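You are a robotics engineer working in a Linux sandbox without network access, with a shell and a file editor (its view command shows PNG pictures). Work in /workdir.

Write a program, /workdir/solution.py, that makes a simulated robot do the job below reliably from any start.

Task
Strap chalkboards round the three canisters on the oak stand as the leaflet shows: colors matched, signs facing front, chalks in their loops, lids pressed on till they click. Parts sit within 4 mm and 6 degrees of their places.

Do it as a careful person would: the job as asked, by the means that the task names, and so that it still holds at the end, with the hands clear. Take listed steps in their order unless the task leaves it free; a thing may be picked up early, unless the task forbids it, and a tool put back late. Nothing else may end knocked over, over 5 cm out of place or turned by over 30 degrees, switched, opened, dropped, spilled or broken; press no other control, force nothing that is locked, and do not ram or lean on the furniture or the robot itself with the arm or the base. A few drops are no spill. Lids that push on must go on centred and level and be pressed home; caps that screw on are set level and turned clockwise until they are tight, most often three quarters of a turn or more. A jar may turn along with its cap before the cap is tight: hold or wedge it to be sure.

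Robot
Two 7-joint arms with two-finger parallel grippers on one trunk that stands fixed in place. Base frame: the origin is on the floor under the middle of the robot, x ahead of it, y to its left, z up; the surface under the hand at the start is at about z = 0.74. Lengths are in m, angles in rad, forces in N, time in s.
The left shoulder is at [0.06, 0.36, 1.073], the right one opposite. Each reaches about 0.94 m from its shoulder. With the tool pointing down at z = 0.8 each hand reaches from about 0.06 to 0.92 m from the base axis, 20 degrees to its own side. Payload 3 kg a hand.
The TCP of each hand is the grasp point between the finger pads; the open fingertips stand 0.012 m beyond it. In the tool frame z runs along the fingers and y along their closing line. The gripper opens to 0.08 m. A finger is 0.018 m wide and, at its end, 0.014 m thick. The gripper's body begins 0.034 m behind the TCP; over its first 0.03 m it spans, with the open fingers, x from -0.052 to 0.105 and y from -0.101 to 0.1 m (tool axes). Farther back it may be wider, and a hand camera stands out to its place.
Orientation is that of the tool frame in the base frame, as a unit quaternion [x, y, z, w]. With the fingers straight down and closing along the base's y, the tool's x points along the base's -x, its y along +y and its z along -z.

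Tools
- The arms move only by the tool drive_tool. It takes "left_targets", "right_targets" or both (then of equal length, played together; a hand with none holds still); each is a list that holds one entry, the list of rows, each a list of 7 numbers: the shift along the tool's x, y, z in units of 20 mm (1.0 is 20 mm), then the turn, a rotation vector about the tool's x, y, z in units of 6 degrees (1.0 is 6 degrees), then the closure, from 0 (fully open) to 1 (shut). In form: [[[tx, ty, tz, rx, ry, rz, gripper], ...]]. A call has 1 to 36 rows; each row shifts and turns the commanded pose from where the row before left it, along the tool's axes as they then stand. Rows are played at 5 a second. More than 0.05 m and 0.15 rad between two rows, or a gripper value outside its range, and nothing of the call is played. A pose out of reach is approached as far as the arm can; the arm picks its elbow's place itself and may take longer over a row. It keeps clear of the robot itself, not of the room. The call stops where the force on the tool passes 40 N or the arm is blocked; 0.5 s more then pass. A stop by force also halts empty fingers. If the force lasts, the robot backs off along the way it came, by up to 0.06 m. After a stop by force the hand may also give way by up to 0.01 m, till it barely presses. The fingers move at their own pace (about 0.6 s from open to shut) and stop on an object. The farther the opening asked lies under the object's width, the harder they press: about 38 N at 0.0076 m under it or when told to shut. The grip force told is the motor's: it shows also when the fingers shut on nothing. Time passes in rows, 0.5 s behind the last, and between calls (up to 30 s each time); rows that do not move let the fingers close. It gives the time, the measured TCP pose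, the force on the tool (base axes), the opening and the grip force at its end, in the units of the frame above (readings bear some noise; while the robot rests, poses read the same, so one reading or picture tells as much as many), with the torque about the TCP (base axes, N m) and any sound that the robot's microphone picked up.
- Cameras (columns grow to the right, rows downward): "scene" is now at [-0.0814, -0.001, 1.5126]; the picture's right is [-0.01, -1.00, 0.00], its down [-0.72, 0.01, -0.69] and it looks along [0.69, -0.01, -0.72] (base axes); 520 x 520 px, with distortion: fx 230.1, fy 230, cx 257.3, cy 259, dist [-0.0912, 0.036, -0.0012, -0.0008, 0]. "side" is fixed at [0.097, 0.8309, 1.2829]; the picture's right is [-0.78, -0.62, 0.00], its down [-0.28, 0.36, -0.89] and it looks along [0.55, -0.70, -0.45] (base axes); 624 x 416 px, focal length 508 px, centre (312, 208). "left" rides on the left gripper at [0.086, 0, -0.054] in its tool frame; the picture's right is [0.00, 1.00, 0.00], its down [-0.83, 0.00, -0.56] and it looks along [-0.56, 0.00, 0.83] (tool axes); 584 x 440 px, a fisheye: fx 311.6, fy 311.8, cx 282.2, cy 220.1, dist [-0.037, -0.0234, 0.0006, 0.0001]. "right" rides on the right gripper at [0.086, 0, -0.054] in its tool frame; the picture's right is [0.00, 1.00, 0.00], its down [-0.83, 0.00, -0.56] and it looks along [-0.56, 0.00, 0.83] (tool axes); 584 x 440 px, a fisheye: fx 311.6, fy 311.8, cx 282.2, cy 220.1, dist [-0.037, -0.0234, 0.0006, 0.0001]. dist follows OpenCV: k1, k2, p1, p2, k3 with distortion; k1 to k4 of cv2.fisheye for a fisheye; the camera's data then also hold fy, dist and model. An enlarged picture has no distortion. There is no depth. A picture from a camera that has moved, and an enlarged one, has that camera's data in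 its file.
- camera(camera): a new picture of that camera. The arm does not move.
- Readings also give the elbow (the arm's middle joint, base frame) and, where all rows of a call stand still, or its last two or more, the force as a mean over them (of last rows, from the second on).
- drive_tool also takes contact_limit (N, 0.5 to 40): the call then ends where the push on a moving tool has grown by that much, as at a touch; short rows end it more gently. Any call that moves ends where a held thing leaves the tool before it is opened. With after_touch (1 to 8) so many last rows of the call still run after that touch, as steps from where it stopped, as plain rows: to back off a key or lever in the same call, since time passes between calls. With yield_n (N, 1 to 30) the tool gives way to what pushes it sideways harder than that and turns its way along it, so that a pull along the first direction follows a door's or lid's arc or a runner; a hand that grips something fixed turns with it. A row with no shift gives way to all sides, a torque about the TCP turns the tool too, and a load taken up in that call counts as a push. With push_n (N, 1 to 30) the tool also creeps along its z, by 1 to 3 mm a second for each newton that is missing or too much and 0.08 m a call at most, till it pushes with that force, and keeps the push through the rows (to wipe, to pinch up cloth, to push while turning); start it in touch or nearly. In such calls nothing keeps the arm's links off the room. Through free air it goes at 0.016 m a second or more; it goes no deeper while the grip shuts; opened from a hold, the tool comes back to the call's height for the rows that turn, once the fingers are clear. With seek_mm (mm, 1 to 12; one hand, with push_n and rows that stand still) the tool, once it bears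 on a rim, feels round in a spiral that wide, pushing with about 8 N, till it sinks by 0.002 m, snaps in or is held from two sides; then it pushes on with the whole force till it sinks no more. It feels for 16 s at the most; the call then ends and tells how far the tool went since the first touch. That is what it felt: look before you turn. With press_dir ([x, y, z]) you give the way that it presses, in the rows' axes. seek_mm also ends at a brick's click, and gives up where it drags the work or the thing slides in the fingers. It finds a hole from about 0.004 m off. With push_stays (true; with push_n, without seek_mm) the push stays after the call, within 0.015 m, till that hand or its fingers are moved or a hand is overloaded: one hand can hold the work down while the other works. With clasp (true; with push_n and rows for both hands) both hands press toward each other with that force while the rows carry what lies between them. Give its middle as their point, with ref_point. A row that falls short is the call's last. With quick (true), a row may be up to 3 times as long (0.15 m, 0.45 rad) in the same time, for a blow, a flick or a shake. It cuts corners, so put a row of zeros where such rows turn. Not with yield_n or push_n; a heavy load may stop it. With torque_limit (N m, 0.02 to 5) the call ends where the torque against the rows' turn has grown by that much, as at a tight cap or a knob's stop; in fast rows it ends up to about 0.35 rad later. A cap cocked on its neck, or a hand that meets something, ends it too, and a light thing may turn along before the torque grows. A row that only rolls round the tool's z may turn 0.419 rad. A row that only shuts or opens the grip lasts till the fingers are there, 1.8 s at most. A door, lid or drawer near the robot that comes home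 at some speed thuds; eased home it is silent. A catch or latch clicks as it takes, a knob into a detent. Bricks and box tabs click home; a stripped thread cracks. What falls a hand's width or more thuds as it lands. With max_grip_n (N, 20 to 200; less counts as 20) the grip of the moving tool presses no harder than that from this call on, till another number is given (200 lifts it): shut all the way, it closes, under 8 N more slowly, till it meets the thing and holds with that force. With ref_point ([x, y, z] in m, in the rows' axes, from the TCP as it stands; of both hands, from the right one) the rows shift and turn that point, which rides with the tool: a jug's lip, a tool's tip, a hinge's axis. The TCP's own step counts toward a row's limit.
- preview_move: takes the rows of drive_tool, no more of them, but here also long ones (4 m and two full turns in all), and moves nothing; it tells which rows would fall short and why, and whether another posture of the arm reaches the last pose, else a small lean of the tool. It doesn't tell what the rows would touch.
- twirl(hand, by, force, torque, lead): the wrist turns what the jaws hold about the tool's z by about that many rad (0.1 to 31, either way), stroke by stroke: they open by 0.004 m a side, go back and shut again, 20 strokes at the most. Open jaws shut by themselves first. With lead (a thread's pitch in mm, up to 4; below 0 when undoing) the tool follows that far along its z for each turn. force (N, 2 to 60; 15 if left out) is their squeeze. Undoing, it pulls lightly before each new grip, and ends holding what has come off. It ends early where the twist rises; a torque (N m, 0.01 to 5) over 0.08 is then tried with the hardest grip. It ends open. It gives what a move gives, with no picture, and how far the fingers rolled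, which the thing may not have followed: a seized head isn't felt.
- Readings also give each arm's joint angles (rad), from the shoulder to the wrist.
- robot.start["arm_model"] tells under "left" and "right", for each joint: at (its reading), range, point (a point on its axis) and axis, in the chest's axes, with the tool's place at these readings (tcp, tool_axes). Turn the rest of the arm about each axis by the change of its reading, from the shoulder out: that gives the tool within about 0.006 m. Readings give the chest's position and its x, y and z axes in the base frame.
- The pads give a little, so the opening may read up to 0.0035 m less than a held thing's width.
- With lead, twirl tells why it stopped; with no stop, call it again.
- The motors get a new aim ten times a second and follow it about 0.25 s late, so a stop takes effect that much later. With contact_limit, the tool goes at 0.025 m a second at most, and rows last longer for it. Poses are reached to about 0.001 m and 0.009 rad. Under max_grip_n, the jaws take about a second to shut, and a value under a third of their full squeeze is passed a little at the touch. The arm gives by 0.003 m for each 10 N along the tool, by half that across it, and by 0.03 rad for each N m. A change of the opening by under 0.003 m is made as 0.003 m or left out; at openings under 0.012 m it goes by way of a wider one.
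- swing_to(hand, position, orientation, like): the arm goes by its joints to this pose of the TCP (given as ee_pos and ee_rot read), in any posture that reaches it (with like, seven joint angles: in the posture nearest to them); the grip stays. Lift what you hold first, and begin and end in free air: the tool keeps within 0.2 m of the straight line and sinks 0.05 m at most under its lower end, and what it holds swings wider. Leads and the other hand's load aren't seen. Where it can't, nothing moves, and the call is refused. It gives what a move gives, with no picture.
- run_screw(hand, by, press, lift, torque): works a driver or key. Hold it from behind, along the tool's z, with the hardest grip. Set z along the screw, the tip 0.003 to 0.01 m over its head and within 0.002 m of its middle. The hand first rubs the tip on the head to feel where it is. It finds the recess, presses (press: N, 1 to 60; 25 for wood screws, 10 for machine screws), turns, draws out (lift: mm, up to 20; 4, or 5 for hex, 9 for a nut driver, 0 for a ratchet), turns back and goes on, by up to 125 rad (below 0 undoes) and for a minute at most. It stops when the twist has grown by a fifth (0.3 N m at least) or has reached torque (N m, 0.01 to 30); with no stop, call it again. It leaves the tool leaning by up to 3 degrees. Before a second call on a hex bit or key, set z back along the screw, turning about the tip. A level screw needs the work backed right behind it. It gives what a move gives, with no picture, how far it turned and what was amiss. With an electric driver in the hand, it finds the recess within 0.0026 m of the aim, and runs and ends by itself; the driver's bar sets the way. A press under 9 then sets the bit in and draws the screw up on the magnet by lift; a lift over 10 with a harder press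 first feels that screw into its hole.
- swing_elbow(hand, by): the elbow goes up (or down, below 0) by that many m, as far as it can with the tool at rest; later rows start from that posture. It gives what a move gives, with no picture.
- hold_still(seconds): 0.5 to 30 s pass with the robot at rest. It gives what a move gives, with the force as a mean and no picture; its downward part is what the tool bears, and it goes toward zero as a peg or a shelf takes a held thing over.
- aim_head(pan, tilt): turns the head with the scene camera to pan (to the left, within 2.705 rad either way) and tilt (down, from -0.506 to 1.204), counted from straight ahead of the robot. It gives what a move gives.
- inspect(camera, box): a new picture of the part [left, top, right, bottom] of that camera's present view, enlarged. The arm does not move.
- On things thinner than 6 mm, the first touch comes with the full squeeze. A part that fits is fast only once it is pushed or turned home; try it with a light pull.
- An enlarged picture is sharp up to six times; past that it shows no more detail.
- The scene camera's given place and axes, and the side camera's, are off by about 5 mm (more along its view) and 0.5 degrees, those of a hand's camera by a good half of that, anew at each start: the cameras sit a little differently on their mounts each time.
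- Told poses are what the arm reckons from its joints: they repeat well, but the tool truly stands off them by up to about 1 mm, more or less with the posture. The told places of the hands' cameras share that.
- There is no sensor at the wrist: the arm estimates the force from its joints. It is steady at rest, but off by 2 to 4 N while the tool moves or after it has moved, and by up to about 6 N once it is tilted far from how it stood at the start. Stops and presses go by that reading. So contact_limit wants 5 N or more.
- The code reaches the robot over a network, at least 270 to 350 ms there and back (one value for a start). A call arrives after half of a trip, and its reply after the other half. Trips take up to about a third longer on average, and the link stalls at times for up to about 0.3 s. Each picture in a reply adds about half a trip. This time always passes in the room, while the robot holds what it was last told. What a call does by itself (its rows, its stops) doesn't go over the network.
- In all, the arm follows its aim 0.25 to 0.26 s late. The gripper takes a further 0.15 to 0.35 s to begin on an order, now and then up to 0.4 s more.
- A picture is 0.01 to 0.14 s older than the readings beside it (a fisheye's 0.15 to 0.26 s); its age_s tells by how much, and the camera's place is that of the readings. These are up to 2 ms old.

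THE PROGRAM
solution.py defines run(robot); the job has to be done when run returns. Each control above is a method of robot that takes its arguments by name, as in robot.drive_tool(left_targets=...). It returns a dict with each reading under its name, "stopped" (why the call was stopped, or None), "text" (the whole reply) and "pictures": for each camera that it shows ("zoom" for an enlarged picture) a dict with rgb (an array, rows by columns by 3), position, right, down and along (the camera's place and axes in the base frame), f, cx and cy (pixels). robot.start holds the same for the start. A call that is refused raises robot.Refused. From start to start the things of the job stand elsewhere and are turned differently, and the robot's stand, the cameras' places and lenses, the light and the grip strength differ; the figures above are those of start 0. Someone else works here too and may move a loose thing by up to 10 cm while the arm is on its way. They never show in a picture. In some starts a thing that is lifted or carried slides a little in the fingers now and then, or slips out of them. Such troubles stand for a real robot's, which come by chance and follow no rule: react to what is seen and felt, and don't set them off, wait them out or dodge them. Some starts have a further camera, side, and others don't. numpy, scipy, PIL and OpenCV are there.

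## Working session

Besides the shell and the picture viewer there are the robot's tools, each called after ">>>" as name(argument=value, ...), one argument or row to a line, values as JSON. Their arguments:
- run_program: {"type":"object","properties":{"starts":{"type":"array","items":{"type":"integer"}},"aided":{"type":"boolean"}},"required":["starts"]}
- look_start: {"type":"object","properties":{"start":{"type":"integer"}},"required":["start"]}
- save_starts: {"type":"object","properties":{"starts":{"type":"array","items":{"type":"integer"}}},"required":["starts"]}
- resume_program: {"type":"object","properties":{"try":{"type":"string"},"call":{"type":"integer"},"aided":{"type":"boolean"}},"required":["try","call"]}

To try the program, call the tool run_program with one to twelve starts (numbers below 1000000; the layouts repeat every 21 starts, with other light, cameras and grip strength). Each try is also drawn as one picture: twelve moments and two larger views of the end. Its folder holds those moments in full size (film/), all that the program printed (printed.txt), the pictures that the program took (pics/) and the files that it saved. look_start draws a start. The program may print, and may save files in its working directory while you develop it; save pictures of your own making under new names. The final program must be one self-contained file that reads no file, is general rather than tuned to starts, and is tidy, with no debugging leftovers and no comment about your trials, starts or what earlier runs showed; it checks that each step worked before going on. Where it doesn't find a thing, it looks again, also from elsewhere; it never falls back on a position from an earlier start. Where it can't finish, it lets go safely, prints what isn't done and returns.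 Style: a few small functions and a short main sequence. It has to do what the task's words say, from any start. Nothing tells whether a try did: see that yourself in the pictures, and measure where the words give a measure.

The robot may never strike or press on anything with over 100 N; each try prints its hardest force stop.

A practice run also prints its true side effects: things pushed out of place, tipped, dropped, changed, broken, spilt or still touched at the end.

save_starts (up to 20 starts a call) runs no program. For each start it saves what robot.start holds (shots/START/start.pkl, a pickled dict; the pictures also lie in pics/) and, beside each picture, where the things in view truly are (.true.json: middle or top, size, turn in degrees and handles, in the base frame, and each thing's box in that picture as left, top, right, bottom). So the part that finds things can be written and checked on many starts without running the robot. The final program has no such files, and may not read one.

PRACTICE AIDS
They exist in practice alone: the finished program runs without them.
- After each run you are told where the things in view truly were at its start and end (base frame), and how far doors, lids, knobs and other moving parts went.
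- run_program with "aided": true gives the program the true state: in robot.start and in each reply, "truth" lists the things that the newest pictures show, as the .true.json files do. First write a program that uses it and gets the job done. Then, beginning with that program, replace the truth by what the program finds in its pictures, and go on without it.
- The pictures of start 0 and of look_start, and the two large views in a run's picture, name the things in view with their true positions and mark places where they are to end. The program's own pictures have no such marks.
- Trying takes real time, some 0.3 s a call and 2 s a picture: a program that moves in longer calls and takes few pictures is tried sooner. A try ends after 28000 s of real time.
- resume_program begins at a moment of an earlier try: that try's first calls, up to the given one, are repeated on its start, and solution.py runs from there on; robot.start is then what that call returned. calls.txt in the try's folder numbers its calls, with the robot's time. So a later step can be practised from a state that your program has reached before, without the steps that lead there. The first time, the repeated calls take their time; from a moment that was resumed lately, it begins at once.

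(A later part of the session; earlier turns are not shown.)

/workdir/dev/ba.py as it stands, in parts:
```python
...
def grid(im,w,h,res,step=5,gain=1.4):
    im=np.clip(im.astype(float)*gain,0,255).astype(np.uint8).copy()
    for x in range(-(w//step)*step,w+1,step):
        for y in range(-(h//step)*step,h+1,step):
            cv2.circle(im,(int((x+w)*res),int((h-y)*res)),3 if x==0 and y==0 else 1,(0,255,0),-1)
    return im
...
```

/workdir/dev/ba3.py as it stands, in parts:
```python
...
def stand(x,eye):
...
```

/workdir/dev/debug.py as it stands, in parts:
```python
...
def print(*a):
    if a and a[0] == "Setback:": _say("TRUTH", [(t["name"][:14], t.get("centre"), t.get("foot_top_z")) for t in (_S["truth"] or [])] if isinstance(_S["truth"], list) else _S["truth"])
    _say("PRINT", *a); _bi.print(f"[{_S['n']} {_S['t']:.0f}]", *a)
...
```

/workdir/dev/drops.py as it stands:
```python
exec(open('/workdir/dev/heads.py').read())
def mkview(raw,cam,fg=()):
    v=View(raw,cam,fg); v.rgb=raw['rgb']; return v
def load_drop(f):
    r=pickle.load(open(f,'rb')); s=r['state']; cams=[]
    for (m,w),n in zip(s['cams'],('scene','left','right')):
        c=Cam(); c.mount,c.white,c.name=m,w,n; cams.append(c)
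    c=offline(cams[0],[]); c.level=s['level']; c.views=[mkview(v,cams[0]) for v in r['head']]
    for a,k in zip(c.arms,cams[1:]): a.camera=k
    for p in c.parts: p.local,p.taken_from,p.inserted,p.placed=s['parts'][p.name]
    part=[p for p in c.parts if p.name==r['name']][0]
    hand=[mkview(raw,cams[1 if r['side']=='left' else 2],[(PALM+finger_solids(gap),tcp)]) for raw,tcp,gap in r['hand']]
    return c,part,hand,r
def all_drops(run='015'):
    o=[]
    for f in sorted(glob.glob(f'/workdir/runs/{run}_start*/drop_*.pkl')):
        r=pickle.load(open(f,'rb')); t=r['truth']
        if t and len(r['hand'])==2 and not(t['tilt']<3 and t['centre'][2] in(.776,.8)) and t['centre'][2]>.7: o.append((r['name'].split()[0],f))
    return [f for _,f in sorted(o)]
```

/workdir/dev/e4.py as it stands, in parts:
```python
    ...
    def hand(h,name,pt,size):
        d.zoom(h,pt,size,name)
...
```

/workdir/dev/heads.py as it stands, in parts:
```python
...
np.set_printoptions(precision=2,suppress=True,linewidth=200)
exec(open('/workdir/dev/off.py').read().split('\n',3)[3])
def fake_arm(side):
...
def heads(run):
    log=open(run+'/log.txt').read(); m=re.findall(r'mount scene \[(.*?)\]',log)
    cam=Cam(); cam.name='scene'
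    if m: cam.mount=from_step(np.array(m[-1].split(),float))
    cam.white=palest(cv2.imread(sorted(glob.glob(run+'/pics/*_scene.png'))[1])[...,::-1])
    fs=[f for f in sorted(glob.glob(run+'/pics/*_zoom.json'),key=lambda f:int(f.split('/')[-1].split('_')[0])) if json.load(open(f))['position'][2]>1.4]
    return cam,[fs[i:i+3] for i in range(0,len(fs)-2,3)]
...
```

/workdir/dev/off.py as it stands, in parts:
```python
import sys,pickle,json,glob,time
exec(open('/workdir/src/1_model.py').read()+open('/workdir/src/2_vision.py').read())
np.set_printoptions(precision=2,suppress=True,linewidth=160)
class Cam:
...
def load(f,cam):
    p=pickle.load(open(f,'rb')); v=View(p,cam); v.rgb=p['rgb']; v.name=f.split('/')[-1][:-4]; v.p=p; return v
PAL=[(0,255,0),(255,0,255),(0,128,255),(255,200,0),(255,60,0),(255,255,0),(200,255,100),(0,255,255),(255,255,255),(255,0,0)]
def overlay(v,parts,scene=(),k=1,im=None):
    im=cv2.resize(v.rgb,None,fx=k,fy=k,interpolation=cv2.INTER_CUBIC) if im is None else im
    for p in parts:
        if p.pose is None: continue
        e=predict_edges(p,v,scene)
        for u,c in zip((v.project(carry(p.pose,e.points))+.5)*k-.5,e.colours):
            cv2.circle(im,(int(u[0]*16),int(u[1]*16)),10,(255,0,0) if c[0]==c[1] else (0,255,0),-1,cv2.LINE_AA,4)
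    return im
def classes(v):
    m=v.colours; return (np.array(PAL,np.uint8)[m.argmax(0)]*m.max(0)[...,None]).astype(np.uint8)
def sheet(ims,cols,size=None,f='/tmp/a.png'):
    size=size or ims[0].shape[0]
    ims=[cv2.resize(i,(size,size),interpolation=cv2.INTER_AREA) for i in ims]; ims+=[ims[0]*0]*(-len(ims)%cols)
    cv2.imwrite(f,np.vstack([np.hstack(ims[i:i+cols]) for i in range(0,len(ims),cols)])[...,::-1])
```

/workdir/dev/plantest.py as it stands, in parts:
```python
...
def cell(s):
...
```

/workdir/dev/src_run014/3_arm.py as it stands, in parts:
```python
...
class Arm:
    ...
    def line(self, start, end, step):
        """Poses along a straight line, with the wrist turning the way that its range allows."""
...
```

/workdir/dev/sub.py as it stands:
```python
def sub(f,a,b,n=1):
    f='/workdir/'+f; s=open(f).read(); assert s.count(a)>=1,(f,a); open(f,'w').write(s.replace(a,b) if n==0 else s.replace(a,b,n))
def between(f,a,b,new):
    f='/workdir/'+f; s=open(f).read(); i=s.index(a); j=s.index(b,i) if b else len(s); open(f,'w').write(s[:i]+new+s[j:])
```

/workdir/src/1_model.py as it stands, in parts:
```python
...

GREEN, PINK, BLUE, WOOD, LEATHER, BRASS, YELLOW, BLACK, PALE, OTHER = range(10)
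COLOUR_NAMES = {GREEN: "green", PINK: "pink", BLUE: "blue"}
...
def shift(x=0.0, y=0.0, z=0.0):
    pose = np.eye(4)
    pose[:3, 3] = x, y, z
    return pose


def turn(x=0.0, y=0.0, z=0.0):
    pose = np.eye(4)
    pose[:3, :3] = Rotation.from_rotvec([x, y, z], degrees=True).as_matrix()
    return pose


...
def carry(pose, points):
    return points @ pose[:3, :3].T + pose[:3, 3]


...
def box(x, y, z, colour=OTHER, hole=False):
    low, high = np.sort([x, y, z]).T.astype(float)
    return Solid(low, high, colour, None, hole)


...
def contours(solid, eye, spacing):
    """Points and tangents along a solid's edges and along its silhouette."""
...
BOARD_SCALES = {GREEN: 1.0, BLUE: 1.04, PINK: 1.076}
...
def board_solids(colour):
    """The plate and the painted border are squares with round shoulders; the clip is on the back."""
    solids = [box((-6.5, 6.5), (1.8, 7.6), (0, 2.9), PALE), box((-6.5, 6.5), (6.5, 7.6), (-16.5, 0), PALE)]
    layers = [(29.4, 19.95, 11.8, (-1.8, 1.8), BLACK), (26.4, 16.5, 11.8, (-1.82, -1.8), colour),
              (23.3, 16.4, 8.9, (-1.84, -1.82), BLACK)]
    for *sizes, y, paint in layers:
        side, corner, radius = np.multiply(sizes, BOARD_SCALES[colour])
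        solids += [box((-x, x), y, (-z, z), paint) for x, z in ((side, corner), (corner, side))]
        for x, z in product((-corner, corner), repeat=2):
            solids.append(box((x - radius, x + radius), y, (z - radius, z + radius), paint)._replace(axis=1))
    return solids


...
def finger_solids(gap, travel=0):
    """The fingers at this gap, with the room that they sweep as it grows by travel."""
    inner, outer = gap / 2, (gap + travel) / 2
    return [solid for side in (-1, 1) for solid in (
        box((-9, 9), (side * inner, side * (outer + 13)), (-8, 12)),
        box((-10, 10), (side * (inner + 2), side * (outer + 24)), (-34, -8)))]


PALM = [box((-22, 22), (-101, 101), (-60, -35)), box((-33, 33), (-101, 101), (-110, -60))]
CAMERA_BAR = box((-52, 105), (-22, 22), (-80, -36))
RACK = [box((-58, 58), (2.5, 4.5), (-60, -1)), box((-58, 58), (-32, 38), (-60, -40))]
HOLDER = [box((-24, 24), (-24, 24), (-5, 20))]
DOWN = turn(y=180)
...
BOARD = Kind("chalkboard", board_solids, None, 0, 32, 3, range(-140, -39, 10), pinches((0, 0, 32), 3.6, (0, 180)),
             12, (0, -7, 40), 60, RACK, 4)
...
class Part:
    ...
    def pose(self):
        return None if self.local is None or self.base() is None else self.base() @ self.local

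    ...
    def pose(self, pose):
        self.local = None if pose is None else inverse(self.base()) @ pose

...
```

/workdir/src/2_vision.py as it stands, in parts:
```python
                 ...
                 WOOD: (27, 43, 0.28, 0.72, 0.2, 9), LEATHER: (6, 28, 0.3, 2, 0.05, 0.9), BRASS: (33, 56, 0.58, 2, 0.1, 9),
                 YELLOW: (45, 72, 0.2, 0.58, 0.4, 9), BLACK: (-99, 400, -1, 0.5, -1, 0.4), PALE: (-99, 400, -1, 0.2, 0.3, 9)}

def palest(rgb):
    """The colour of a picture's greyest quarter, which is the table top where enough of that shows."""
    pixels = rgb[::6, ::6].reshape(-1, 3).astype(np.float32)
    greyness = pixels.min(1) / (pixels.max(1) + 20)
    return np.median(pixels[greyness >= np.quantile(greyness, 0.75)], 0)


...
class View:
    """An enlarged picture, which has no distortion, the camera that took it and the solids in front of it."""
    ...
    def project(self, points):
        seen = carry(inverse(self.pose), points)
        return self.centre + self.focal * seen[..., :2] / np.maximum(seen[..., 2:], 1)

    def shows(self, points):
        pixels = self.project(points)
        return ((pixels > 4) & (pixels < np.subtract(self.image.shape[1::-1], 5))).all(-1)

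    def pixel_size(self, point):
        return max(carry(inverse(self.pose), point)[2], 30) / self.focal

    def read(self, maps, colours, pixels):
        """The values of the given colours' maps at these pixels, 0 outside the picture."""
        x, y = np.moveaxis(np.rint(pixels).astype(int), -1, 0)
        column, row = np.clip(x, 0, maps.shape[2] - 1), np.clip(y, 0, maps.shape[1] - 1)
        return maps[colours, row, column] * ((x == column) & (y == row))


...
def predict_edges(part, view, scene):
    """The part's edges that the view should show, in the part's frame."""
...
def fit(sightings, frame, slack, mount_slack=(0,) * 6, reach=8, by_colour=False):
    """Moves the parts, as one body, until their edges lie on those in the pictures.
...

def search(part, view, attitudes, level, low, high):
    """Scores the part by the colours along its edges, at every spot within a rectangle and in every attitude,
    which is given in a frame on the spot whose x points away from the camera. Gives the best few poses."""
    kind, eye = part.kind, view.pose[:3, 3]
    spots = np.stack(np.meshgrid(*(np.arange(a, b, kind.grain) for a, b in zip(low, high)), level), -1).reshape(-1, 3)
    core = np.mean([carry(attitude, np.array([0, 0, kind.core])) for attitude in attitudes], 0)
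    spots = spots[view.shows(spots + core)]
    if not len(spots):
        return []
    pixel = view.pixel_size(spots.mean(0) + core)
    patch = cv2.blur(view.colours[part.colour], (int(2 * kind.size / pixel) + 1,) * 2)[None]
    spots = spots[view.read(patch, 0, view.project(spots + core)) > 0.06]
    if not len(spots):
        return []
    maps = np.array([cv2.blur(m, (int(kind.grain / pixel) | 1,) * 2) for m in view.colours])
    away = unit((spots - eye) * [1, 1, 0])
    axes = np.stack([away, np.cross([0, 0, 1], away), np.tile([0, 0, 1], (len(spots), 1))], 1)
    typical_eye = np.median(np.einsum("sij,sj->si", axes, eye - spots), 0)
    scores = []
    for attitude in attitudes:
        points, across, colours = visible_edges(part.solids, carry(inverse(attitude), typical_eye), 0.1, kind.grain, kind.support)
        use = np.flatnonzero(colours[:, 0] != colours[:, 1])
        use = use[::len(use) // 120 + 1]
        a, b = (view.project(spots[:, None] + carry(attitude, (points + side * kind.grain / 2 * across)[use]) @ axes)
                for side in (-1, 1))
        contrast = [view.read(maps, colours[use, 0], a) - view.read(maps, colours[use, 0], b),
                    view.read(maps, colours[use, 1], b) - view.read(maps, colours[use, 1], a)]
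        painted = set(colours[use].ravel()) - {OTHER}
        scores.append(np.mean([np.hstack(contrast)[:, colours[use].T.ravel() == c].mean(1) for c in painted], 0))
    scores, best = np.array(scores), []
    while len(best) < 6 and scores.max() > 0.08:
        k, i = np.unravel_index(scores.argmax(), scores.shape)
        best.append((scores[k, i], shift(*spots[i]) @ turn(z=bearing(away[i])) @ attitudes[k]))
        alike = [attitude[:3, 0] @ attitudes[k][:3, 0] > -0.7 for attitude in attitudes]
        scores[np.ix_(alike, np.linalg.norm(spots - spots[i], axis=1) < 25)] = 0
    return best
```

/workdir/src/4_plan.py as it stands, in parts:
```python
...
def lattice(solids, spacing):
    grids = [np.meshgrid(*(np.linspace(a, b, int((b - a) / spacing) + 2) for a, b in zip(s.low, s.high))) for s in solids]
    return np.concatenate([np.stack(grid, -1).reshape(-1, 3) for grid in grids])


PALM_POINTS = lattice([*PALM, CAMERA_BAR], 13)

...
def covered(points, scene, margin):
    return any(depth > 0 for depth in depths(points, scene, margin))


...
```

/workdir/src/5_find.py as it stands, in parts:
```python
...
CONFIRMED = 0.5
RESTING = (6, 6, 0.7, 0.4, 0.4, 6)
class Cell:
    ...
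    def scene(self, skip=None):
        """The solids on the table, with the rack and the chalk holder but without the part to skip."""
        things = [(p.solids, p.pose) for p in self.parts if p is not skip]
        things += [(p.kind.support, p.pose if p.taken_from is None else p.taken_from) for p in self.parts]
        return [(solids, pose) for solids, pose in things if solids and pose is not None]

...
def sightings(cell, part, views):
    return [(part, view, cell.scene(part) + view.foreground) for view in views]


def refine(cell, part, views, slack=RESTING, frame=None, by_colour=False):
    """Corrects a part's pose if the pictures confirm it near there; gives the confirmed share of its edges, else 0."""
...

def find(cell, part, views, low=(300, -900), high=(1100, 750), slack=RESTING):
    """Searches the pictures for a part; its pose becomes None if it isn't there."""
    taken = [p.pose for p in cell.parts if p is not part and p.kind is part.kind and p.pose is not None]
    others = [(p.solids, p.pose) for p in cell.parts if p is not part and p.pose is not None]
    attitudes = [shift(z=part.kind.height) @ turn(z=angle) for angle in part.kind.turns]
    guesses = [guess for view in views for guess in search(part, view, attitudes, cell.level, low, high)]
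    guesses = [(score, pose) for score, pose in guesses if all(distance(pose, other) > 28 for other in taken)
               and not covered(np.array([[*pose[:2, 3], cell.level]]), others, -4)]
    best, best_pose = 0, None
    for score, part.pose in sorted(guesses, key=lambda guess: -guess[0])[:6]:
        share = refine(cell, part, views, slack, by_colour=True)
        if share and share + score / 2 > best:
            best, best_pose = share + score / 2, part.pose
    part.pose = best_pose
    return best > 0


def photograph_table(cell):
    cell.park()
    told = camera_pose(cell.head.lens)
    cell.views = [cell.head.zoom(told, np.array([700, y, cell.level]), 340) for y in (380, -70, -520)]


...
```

>>> run_program(
  starts=[0],
  aided=true,
)

```text
start 0: the program ran to its end; ended at 24 s after 17 calls; force stops 0; side effects: none; picture: runs/017_start0/film.png
truly, at the start (base frame, m): oak stand middle [0.781, 0.02, 0.758], turned -93.0 degrees; green enamel canister middle [0.716, 0.286, 0.785], turned -95.0 degrees; leather strap middle [0.872, -0.291, 0.749], turned -96.0 degrees; green bordered chalkboard middle [0.555, -0.04, 0.8], turned -95.0 degrees; yellow chalk middle [0.569, -0.149, 0.776], turned -101.0 degrees; pink enamel canister middle [0.906, 0.312, 0.785], turned -89.0 degrees; leather strap middle [0.737, -0.292, 0.749], turned -77.0 degrees; pink bordered chalkboard middle [0.571, 0.169, 0.8], turned -95.0 degrees; yellow chalk middle [0.561, -0.189, 0.776], turned -101.0 degrees; blue enamel canister middle [0.589, 0.299, 0.785], turned -86.0 degrees; leather strap middle [0.703, -0.439, 0.749], turned -79.0 degrees; blue bordered chalkboard middle [0.563, 0.065, 0.8], turned -95.0 degrees; yellow chalk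 middle [0.554, -0.228, 0.776], turned -101.0 degrees; green knobbed lid middle [0.897, 0.445, 0.758], turned -13.0 degrees; pink knobbed lid middle [0.587, 0.438, 0.758], turned 2.0 degrees; blue knobbed lid middle [0.778, 0.443, 0.758], turned -11.0 degrees
truly, at the end (base frame, m): oak stand middle [0.781, 0.02, 0.758], turned -93.0 degrees; green enamel canister middle [0.716, 0.286, 0.785], turned -95.0 degrees; leather strap middle [0.872, -0.291, 0.749], turned -96.0 degrees; green bordered chalkboard middle [0.555, -0.04, 0.8], turned -95.0 degrees; yellow chalk middle [0.569, -0.149, 0.776], turned -101.0 degrees; pink enamel canister middle [0.906, 0.312, 0.785], turned -89.0 degrees; leather strap middle [0.737, -0.292, 0.749], turned -77.0 degrees; pink bordered chalkboard middle [0.571, 0.169, 0.8], turned -95.0 degrees; yellow chalk middle [0.561, -0.189, 0.776], turned -101.0 degrees; blue enamel canister middle [0.589, 0.299, 0.785], turned -86.0 degrees; leather strap middle [0.703, -0.439, 0.749], turned -79.0 degrees; blue bordered chalkboard middle [0.563, 0.065, 0.8], turned -95.0 degrees; yellow chalk middle [0.554, -0.228, 0.776], turned -101.0 degrees; green knobbed lid middle [0.897, 0.445, 0.758], turned -13.0 degrees; pink knobbed lid middle [0.587, 0.438, 0.758], turned 2.0 degrees; blue knobbed lid middle [0.778, 0.443, 0.758], turned -11.0 degrees
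```

```bash
cd /workdir && python3 - <<'E'
exec(open('/workdir/dev/heads.py').read())
D=pickle.load(open('runs/017_start0/hand.pkl','rb')); ims=[]
cam=Cam()
for raw,tcp in D:
    v=View(raw,cam); im=cv2.resize(np.clip(raw['rgb']*1.6,0,255).astype(np.uint8),None,fx=1.5,fy=1.5,interpolation=cv2.INTER_CUBIC)
    for s,col in [(s,(0,255,0)) for s in PALM+finger_solids(80)]+[(CAMERA_BAR,(255,0,0))]:
        C=np.array(list(product(*zip(s.low,s.high)))); P=v.project(carry(tcp,C))*1.5
        for i in range(8):
            for j in range(i):
                if (C[i]!=C[j]).sum()==1: cv2.line(im,tuple(P[i].astype(int)),tuple(P[j].astype(int)),col,1)
    ims.append(im[:620,:])
cv2.imwrite('/tmp/a.png',cv2.resize(np.hstack(ims),None,fx=.75,fy=.75,interpolation=cv2.INTER_AREA)[...,::-1])
E
```

```text
(no output)
```

View /tmp/a.png

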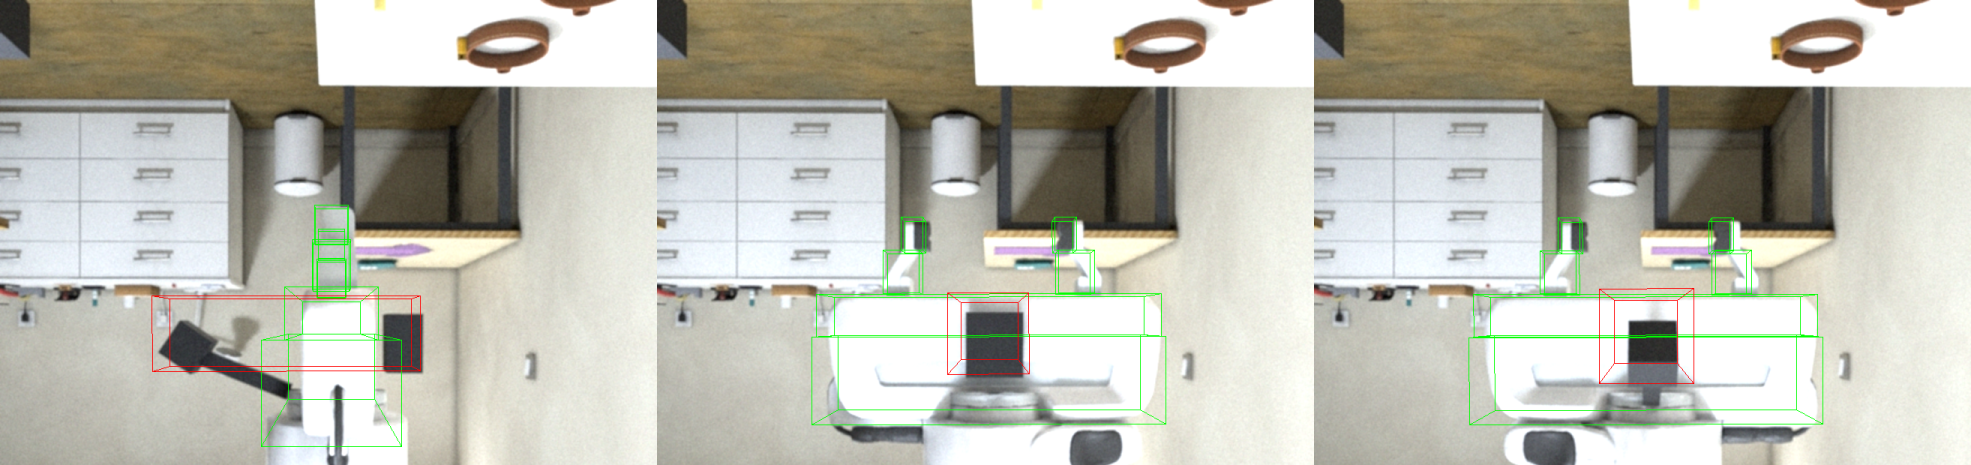

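```bash
cd /workdir && python3 - <<'E'
exec(open('/workdir/dev/drops.py').read())
F=all_drops(); ims=[]
for i in (15,16,17,25,18):
    c,p,h,r=load_drop(F[i]); v=h[0]; ims+=[v.rgb,classes(v)]
    ctr=v.project(np.array(r['truth']['centre'])*1e3).astype(int)
    px=v.image[ctr[1]-45:ctr[1]-35,ctr[0]-5:ctr[0]+5].reshape(-1,3).mean(0); light=np.clip(palest(v.image).mean()/v.camera.white.mean(),.7,1.3)
    print(i,v.rgb.shape,cv2.cvtColor(np.float32(px/(light*v.camera.white))[None,None],cv2.COLOR_RGB2HSV))
sheet(ims[::2]+ims[1::2],5,280)
E
```

```text
15 (584, 584, 3) [[[39.78  0.19  0.5 ]]]
16 (584, 584, 3) [[[36.05  0.18  0.89]]]
17 (584, 584, 3) [[[40.19  0.16  0.88]]]
25 (584, 584, 3) [[[36.69  0.2   0.79]]]
18 (584, 584, 3) [[[37.2   0.27  0.32]]]
```

View /tmp/a.png

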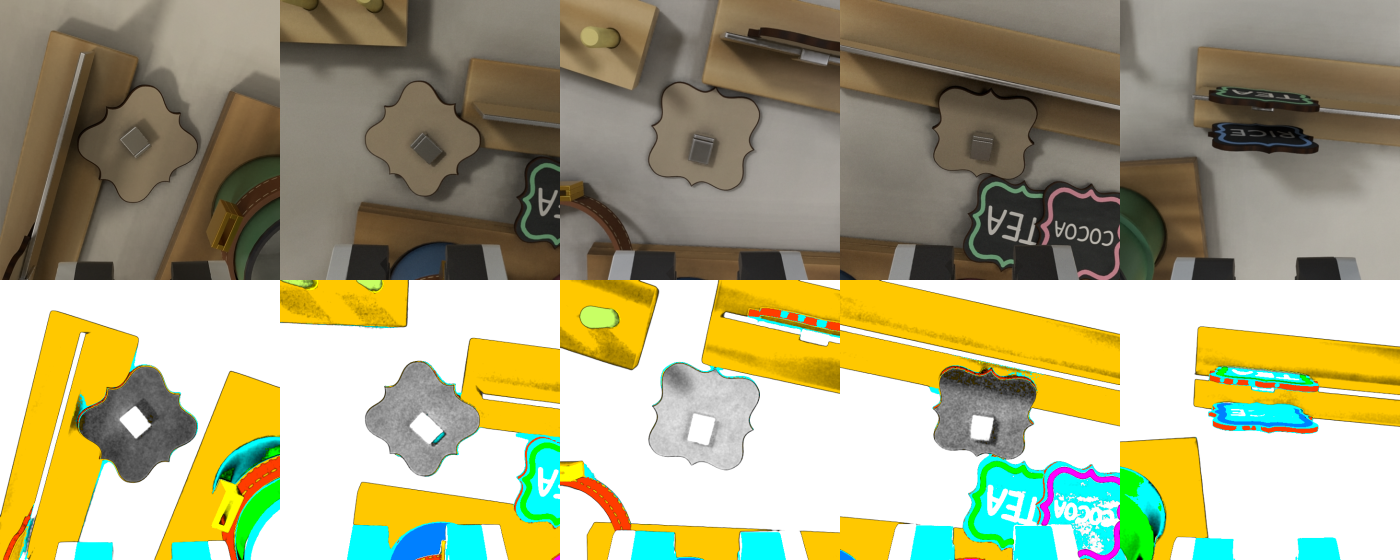

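```bash
cd /workdir && cat > /tmp/e.py <<'E'
import sys; sys.path.insert(0,'/workdir/dev')
from sub import *
sub('src/1_model.py','GREEN, PINK, BLUE, WOOD, LEATHER, BRASS, YELLOW, BLACK, PALE, OTHER = range(10)','GREEN, PINK, BLUE, WOOD, BIRCH, LEATHER, BRASS, YELLOW, BLACK, PALE, OTHER = range(11)')
sub('dev/off.py','(255,200,0),(255,60,0)','(255,200,0),(200,160,160),(255,60,0)')
sub('src/2_vision.py','''YELLOW: (45, 72, 0.2, 0.58, 0.4, 9), BLACK: (-99, 400, -1, 0.5, -1, 0.4), PALE: (-99, 400, -1, 0.2, 0.3, 9)}''',
'''YELLOW: (45, 72, 0.2, 0.58, 0.4, 9), BLACK: (-99, 400, -1, 0.5, -1, 0.4), PALE: (-99, 400, -1, 0.2, 0.3, 9),
                 BIRCH: (22, 52, 0.11, 0.33, 0.25, 9)}''')
sub('src/1_model.py','''(23.3, 16.4, 8.9, (-1.84, -1.82), BLACK)]''','''(23.3, 16.4, 8.9, (-1.84, -1.82), BLACK), (29.3, 19.95, 11.7, (1.8, 1.82), BIRCH)]''')
sub('src/1_model.py','''PALM = [box((-22, 22), (-101, 101), (-60, -35)), box((-33, 33), (-101, 101), (-110, -60))]
CAMERA_BAR = box((-52, 105), (-22, 22), (-80, -36))
''','''PALM = [box((-22, 22), (-101, 101), (-110, -35))]
FITTINGS = [box((-53, -22), (-17, 17), (-83, -45)), box((72, 106), (-14, 14), (-85, -48)), box((22, 72), (-7, 7), (-105, -68)),
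            box((-42, 42), (-60, 60), (-150, -110))]
''')
sub('src/4_plan.py','lattice([*PALM, CAMERA_BAR], 13)','lattice(PALM + FITTINGS, 13)')
between('src/2_vision.py','def search(','    maps = np.array([cv2.blur','''def coloured(view, colours, size, points):
    """Which of the points show one of these colours within size of them."""
    if not view.shows(points).any():
        return np.zeros(len(points), bool)
    width = int(2 * size / view.pixel_size(points[view.shows(points)].mean(0))) + 1
    patches = cv2.blur(view.colours[colours].max(0), (width, width))[None]
    return view.shows(points) & (view.read(patches, 0, view.project(points)) > 0.06)


def search(part, view, spots, attitudes, grain, support=()):
    """Scores the part by the colours along its edges, at every spot and in every attitude, which is given in a frame
    on the spot whose x points away from the camera. Gives the best few poses with their scores."""
    if not len(spots):
        return []
    eye, pixel = view.pose[:3, 3], view.pixel_size(spots.mean(0))
''')
sub('src/2_vision.py','kind.grain','grain',0)
sub('src/2_vision.py','grain, kind.support)','grain, support)')
sub('src/2_vision.py','''        alike = [attitude[:3, 0] @ attitudes[k][:3, 0] > -0.7 for attitude in attitudes]
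''','''        alike = [np.trace(attitude[:3, :3] @ attitudes[k][:3, :3].T) > -0.4 for attitude in attitudes]
''')
sub('src/2_vision.py','''        use = use[::len(use) // 120 + 1]
''','''        use = use[::len(use) // (120 if len(attitudes) < 100 else 70) + 1]
''')
between('src/5_find.py','def find(','def photograph_table','''def grid(low, high, spacing, level):
    return np.stack(np.meshgrid(*(np.arange(a, b, spacing) for a, b in zip(low, high)), level), -1).reshape(-1, 3)


def unclaimed(cell, part, pose):
    """Whether no other part of the same kind is known to be there."""
    return all(np.linalg.norm(carry(pose - p.pose, part.middle)) > 28 for p in cell.parts
               if p is not part and p.kind is part.kind and p.pose is not None)


def find(cell, part, views, low=(300, -900), high=(1100, 750), slack=RESTING):
    """Searches the pictures for a part that stands upright; its pose becomes None if it isn't there."""
    kind, guesses = part.kind, []
    spots, attitudes = grid(low, high, kind.grain, cell.level + kind.height), [turn(z=angle) for angle in kind.turns]
    for view in views:
        likely = spots[coloured(view, [part.colour], kind.size, spots + [0, 0, kind.core])]
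        guesses += search(part, view, likely, attitudes, kind.grain, kind.support)
    others = [(p.solids, p.pose) for p in cell.parts if p is not part and p.pose is not None]
    guesses = [(score, pose) for score, pose in guesses
               if unclaimed(cell, part, pose) and not covered(np.array([[*pose[:2, 3], cell.level]]), others, -4)]
    best, best_pose = 0, None
    for score, part.pose in sorted(guesses, key=lambda guess: -guess[0])[:6]:
        share = refine(cell, part, views, slack, by_colour=True)
        if share and share + score / 2 > best:
            best, best_pose = share + score / 2, part.pose
    part.pose = best_pose
    return best > 0


def tumbles(part):
    """Attitudes all round, each with the part's middle over the origin and its lowest point level with that."""
    outline = np.concatenate([points for solid in part.solids for points, _ in contours(solid, np.ones(3), 4)])
    axis, spins = (turn(x=90), range(0, 90, 15)) if part.kind is BOARD else (np.eye(4), [0] if part.round else range(0, 360, 24))
    for tilt in np.linspace(0, 180, 13 if part.round else 9):
        for heading, spin in product(np.linspace(0, 360, int(np.sin(np.radians(tilt)) * (24 if part.round else 16)) + 1, endpoint=False), spins):
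            attitude = turn(z=heading) @ turn(y=tilt) @ turn(z=spin - heading) @ axis
            yield shift(*-carry(attitude, part.middle)[:2], -carry(attitude, outline)[:, 2].min()) @ attitude


def find_fallen(cell, part, views, point, level):
    """Searches two close pictures for a part that lies near a point in any attitude; gives the confirmed share."""
    paints = list({solid.colour for solid in part.solids} - {PALE})
    spots, attitudes = grid(point[:2] - 125, point[:2] + 125, 5, level), list(tumbles(part))
    best, best_pose = 0.6, None
    for view in views:
        likely = spots[coloured(view, paints, part.radius, spots + [0, 0, 15])]
        for _, part.pose in search(part, view, likely, attitudes, 5) if best < 0.8 else ():
            for seen in ([view], views, views):
                share = fit(sightings(cell, part, seen), shift(*carry(part.pose, part.middle)), (8, 8, 12, 10, 10, 10), reach=16)
            if share > best and unclaimed(cell, part, part.pose):
                best, best_pose = share, part.pose
    part.pose = best_pose
    return best_pose is not None and best


''')
E
python3 /tmp/e.py; cat > dev/falltest.py <<'E'
exec(open('/workdir/dev/drops.py').read())
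F=all_drops(); out={}
rng=np.random.default_rng(1)
for i in map(int,sys.argv[1:]):
    c,p,h,r=load_drop(F[i]); ctr=np.array(r['truth']['centre'])*1e3; t=time.time()
    if p.kind.support and p.taken_from is None: p.taken_from=p.pose
    s=find_fallen(c,p,h,ctr+rng.normal(0,20,3),c.level+5)
    print(i,p.name,'%.2f'%s,None if p.pose is None else (carry(p.pose,p.middle)-ctr).round(1),None if p.pose is None else round(np.degrees(np.arccos(p.pose[2,2]))),r['truth']['tilt'],'%.0fs'%(time.time()-t),flush=True)
    pickle.dump(p.pose,open(f'/tmp/fall_{i}.pkl','wb'))
E
export OMP_NUM_THREADS=1; (timeout 560 python3 dev/falltest.py 0 2 4 6 8 10 12 14 16 18 20 22 26 28 30 > /tmp/o1 2>&1 & timeout 560 python3 dev/falltest.py 1 3 5 7 9 11 13 15 17 19 21 23 27 29 > /tmp/o2 2>&1; wait; sort -n /tmp/o1 /tmp/o2)
```

```text
0 canister (green) 0.71 [-0.7 -0.1  1.1] 23 24 13s
1 canister (green) 0.83 [ 0.1 -0.9 -1. ] 20 21 6s
2 canister (pink) 0.77 [ 0.5 -0.7 -0.5] 85 85 13s
3 canister (pink) 0.82 [-0.2 -0.9  0.4] 85 85 7s
4 canister (green) 0.81 [-1.   0.6 -0.9] 20 20 13s
5 chalk (pink) 0.92 [ 1.3  0.4 -3.2] 91 90 1s
6 chalk (blue) 0.97 [-38.9 -34.3 -49.1] 93 0 1s
7 chalk (blue) 0.88 [-0.4 -0.  -1.8] 67 110 2s
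8 chalk (blue) 0.91 [ 1.5 -0.4 -3.3] 179 0 1s
9 chalk (blue) 0.66 [-0.4  1.4 -0.7] 92 90 2s
10 chalk (pink) 0.72 [ 1.  -1.4 -3.2] 88 90 2s
11 chalk (green) 0.60 [ 0.5  5.8 -1.3] 127 90 2s
12 chalk (pink) 0.75 [0.6 0.  2.7] 89 90 2s
13 chalk (blue) 0.85 [-0.7  1.4 -1.4] 65 115 2s
14 chalk (blue) 0.91 [-1.1  0.9 -0.1] 89 90 1s
15 chalkboard (pink) 0.00 None None 101 47s
16 chalkboard (blue) 0.00 None None 100 43s
17 chalkboard (blue) 0.00 None None 90 44s
18 chalkboard (blue) 0.00 None None 7 45s
19 chalkboard (blue) 0.00 None None 90 45s
20 chalkboard (blue) 0.00 None None 74 44s
21 chalkboard (pink) 0.80 [ 0.1 -1.5 -0.5] 78 102 45s
22 chalkboard (blue) 0.80 [-0.1 -1.  -1.4] 91 69 42s
23 chalkboard (green) 0.00 None None 7 45s
26 chalkboard (blue) 0.81 [0.5 1.7 0.6] 87 87 22s
27 lid (green) 0.90 [ -4.7   1.5 -13.6] 155 24 3s
28 strap (pink) 0.94 [-0.5 -0.5  0.1] 14 15 14s
29 strap (green) 0.95 [ 0.2 -1.9 -0.6] 17 17 27s
30 strap (pink) 0.95 [0.6 1.7 0.6] 13 13 16s
```

```bash
cd /workdir && cat > /tmp/t4.py <<'E'
exec(open('/workdir/dev/drops.py').read())
F=all_drops(); ims=[]
for i in map(int,sys.argv[1:]):
    c,p,h,r=load_drop(F[i]); ctr=np.array(r['truth']['centre'])*1e3
    if p.kind.support and p.taken_from is None: p.taken_from=p.pose
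    paints = list({solid.colour for solid in p.solids} - {PALE}); v=h[0]
    spots=grid(ctr[:2]-60,ctr[:2]+60,5,c.level+5); likely = spots[coloured(v, paints, p.radius, spots + [0, 0, 15])]
    G=search(p,v,likely,list(tumbles(p)),5)
    for k,(s,p.pose) in enumerate(G):
        a=(carry(p.pose,p.middle)-ctr).round(); t0=np.degrees(np.arccos(p.pose[2,1 if p.kind is BOARD else 2])); sh=[]
        if k==0: ims.append(overlay(v,[p]))
        for seen in ([v], h, h): sh.append(fit(sightings(c, p, seen), shift(*carry(p.pose, p.middle)), (8, 8, 12, 10, 10, 10), reach=16))
        print(i,'%.2f'%s,a,round(t0),np.array(sh),(carry(p.pose,p.middle)-ctr).round(),round(np.degrees(np.arccos(p.pose[2,1 if p.kind is BOARD else 2]))))
        if k==0: ims.append(overlay(v,[p]))
        if k==2: break
sheet(ims[::2]+ims[1::2],len(ims)//2,330)
E
python3 /tmp/t4.py 17 19 20 22 27
```

```text
17 0.36 [-55.  55.  39.] 90 [0.51 0.17 0.19] [-61.  51.  37.] 89
17 0.35 [45. 10. 36.] 90 [0.05 0.08 0.08] [44.  2. 28.] 106
17 0.34 [ 35. -40.  36.] 90 [0.08 0.06 0.06] [ 34. -43.  45.] 85
19 0.45 [  0. -20.  17.] 90 [0.16 0.12 0.13] [ -2. -13.  30.] 105
19 0.44 [ 0. 25. 17.] 90 [0.09 0.11 0.12] [-2. 24. 13.] 81
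19 0.44 [ 45. -20.  17.] 90 [0.09 0.1  0.12] [ 40. -20.  26.] 88
20 0.42 [-5.  0. 11.] 158 [0.8 0.6 0.6] [-1.  1.  2.] 163
20 0.36 [-25. -15.  35.] 90 [0.15 0.12 0.12] [-31. -16.  35.] 83
20 0.35 [  0. -40.  37.] 90 [0.14 0.15 0.17] [ -1. -38.  42.] 83
22 0.45 [ -5. -30.  29.] 90 [0.2  0.19 0.17] [ -5. -31.  30.] 88
22 0.43 [30. 25. 29.] 90 [0.44 0.23 0.13] [28. 23. 47.] 95
22 0.42 [30. 40. 29.] 90 [0.51 0.16 0.2 ] [37. 33. 33.] 85
27 0.63 [-5.  5. -4.] 150 [0.89 0.9  0.9 ] [ -5.   1. -14.] 155
27 0.60 [0. 0. 8.] 30 [0.85 0.84 0.84] [ 0. -1. -1.] 24
27 0.53 [-40.  20.  -5.] 165 [0.66 0.41 0.47] [-47.  18. -26.] 162
```

View /tmp/a.png

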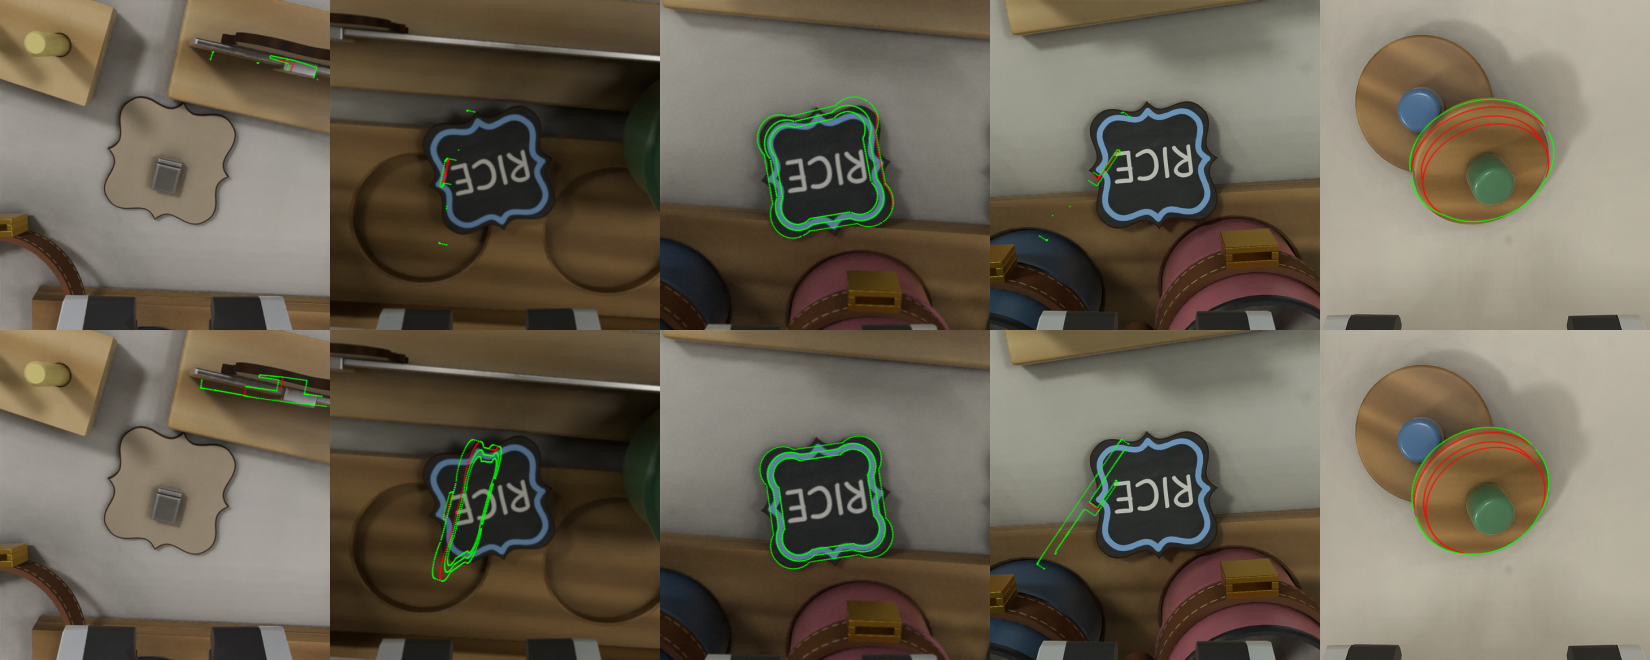

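```bash
cd /workdir && cat > /tmp/e.py <<'E'
import sys; sys.path.insert(0,'/workdir/dev')
from sub import *
sub('src/2_vision.py','''        use = use[::len(use) // (120 if len(attitudes) < 100 else 70) + 1]
''','''        weight, use = len(use) / (len(use) + 20), use[::len(use) // 100 + 1]
''')
sub('src/2_vision.py','scores.append(np.mean([np.hstack','scores.append(weight * np.mean([np.hstack')
sub('src/2_vision.py','scores.max() > 0.08','scores.max() > 0.06')
between('src/5_find.py','def find_fallen','def photograph_table','''def find_fallen(cell, part, views, point, level):
    """Searches two close pictures for a part that lies near a point in any attitude. Of the poses that they confirm,
    the one that explains the most edges is taken."""
    paints = list({solid.colour for solid in part.solids} - {PALE})
    spots, attitudes = grid(point[:2] - 125, point[:2] + 125, 5, level), list(tumbles(part))
    best, best_pose = 0, None
    for view in views:
        likely = spots[coloured(view, paints, part.radius, spots + [0, 0, 15])]
        for _, part.pose in search(part, view, likely, attitudes, 5):
            for seen in ([view], views, views):
                share = fit(sightings(cell, part, seen), shift(*carry(part.pose, part.middle)), (8, 8, 12, 10, 10, 10), reach=16)
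            colours = np.concatenate([predict_edges(*sighting).colours for sighting in sightings(cell, part, views)])
            merit = share ** 3 * np.sum(colours[:, 0] != colours[:, 1])
            if share > CONFIRMED and merit > best and unclaimed(cell, part, part.pose):
                best, best_pose = merit, part.pose
    part.pose = best_pose
    return best > 0


''')
sub('dev/falltest.py',"    print(i,","    s=s and fit(sightings(c,p,h),p.pose,(0,)*6)\n    print(i,")
E
python3 /tmp/e.py; export OMP_NUM_THREADS=1; (timeout 570 python3 dev/falltest.py 0 2 8 10 12 14 16 18 20 22 26 28 > /tmp/o1 2>&1 & timeout 570 python3 dev/falltest.py 1 5 7 9 11 13 15 17 19 21 23 27 > /tmp/o2 2>&1; wait; sort -n /tmp/o1 /tmp/o2)
```

```text
0 canister (green) 0.72 [-0.7 -0.1  1.1] 23 24 13s
1 canister (green) 0.83 [ 0.1 -0.9 -1. ] 20 21 14s
2 canister (pink) 0.76 [ 0.5 -0.7 -0.5] 85 85 13s
5 chalk (pink) 0.91 [ 1.4  0.3 -3.2] 91 90 2s
7 chalk (blue) 0.89 [-0.4 -0.  -1.7] 113 110 2s
8 chalk (blue) 0.88 [ 1.5 -0.4 -3.3] 179 0 2s
9 chalk (blue) 0.64 [-0.4  1.4 -0.5] 92 90 2s
10 chalk (pink) 0.75 [ 1.2 -0.9 -4.4] 93 90 2s
11 chalk (green) 0.78 [-1.2 -0.1  0.2] 92 90 2s
12 chalk (pink) 0.72 [0.6 0.1 2.6] 88 90 2s
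13 chalk (blue) 0.86 [-0.4  1.2 -2. ] 120 115 2s
14 chalk (blue) 0.91 [-1.1  0.9 -0.1] 90 90 2s
15 chalkboard (pink) 0.52 [-0.3  0.7 -1.3] 104 101 48s
16 chalkboard (blue) 0.00 None None 100 46s
17 chalkboard (blue) 0.60 [-46.2  75.1  36.9] 28 90 48s
18 chalkboard (blue) 0.00 None None 7 47s
19 chalkboard (blue) 0.57 [ 1.7 -0.4 -0. ] 91 90 45s
20 chalkboard (blue) 0.60 [-0.7  1.   1.5] 93 74 48s
21 chalkboard (pink) 0.80 [ 0.1 -1.5 -0.5] 102 102 49s
22 chalkboard (blue) 0.80 [-0.1 -1.  -1.4] 111 69 48s
23 chalkboard (green) 0.00 None None 7 50s
26 chalkboard (blue) 0.81 [0.5 1.7 0.6] 94 87 53s
27 lid (green) 0.85 [ 0.5 -0.8 -1.4] 24 24 8s
28 strap (pink) 0.86 [-2.8 15.7  4.3] 165 15 29s
```

```bash
cd /workdir && cat > /tmp/t5.py <<'E'
exec(open('/workdir/dev/drops.py').read())
F=all_drops()
for i in (15,16,17,19,20,21,22,24,25,26):
    c,p,h,r=load_drop(F[i]); t=r['truth']; ctr=np.array(t['centre'])*1e3; down=i in(15,16,17,25)
    if p.taken_from is None: p.taken_from=p.pose
    P=shift(*ctr)@turn(z=t['yaw'])@turn(x=t['tilt'] if down else -t['tilt'])@shift(0,-3,0); p.pose=P
    others=c.scene(p); ok=[]; sc=BOARD_SCALES[p.colour]; w=63.5*sc
    for quarter,off,head,lean,deep in product((0,90),(-18,18),(0,180),range(-40,41,10),(2,5,8)):
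        G=(turn(x=-90) if down else turn(x=90))@turn(z=quarter)@shift(0,off*sc,0)@turn(z=90+head)@DOWN@turn(y=lean)@shift(z=-(12-deep))
        T=P@G; palm=carry(T,PALM_POINTS); fing=carry(T,lattice(finger_solids(w,80-w),4))
        if palm[:,2].min()>c.level+4 and fing[:,2].min()>c.level+0.3 and not covered(palm,others,3) and not covered(fing,others,0.5): ok.append((quarter,off,head,lean,deep))
    print(i,'down' if down else 'up','gap',round(c.stand.pose[0,3]-p.taken_from[0,3]),len(ok),ok[:3],sorted({o[0] for o in ok}))
E
python3 /tmp/t5.py
```

```text
15 down gap 145 0 [] []
16 down gap 153 0 [] []
17 down gap 188 0 [] []
19 up gap 113 51 [(0, -18, 0, -20, 2), (0, -18, 0, -10, 2), (0, -18, 0, -10, 5)] [0]
20 up gap 196 0 [] []
21 up gap 204 2 [(0, 18, 0, -10, 2), (0, 18, 0, 0, 2)] [0]
22 up gap 196 0 [] []
24 up gap 186 0 [] []
25 down gap 196 6 [(0, 18, 0, -40, 2), (0, 18, 0, -30, 2), (0, 18, 0, -20, 2)] [0]
26 up gap 136 0 [] []
```

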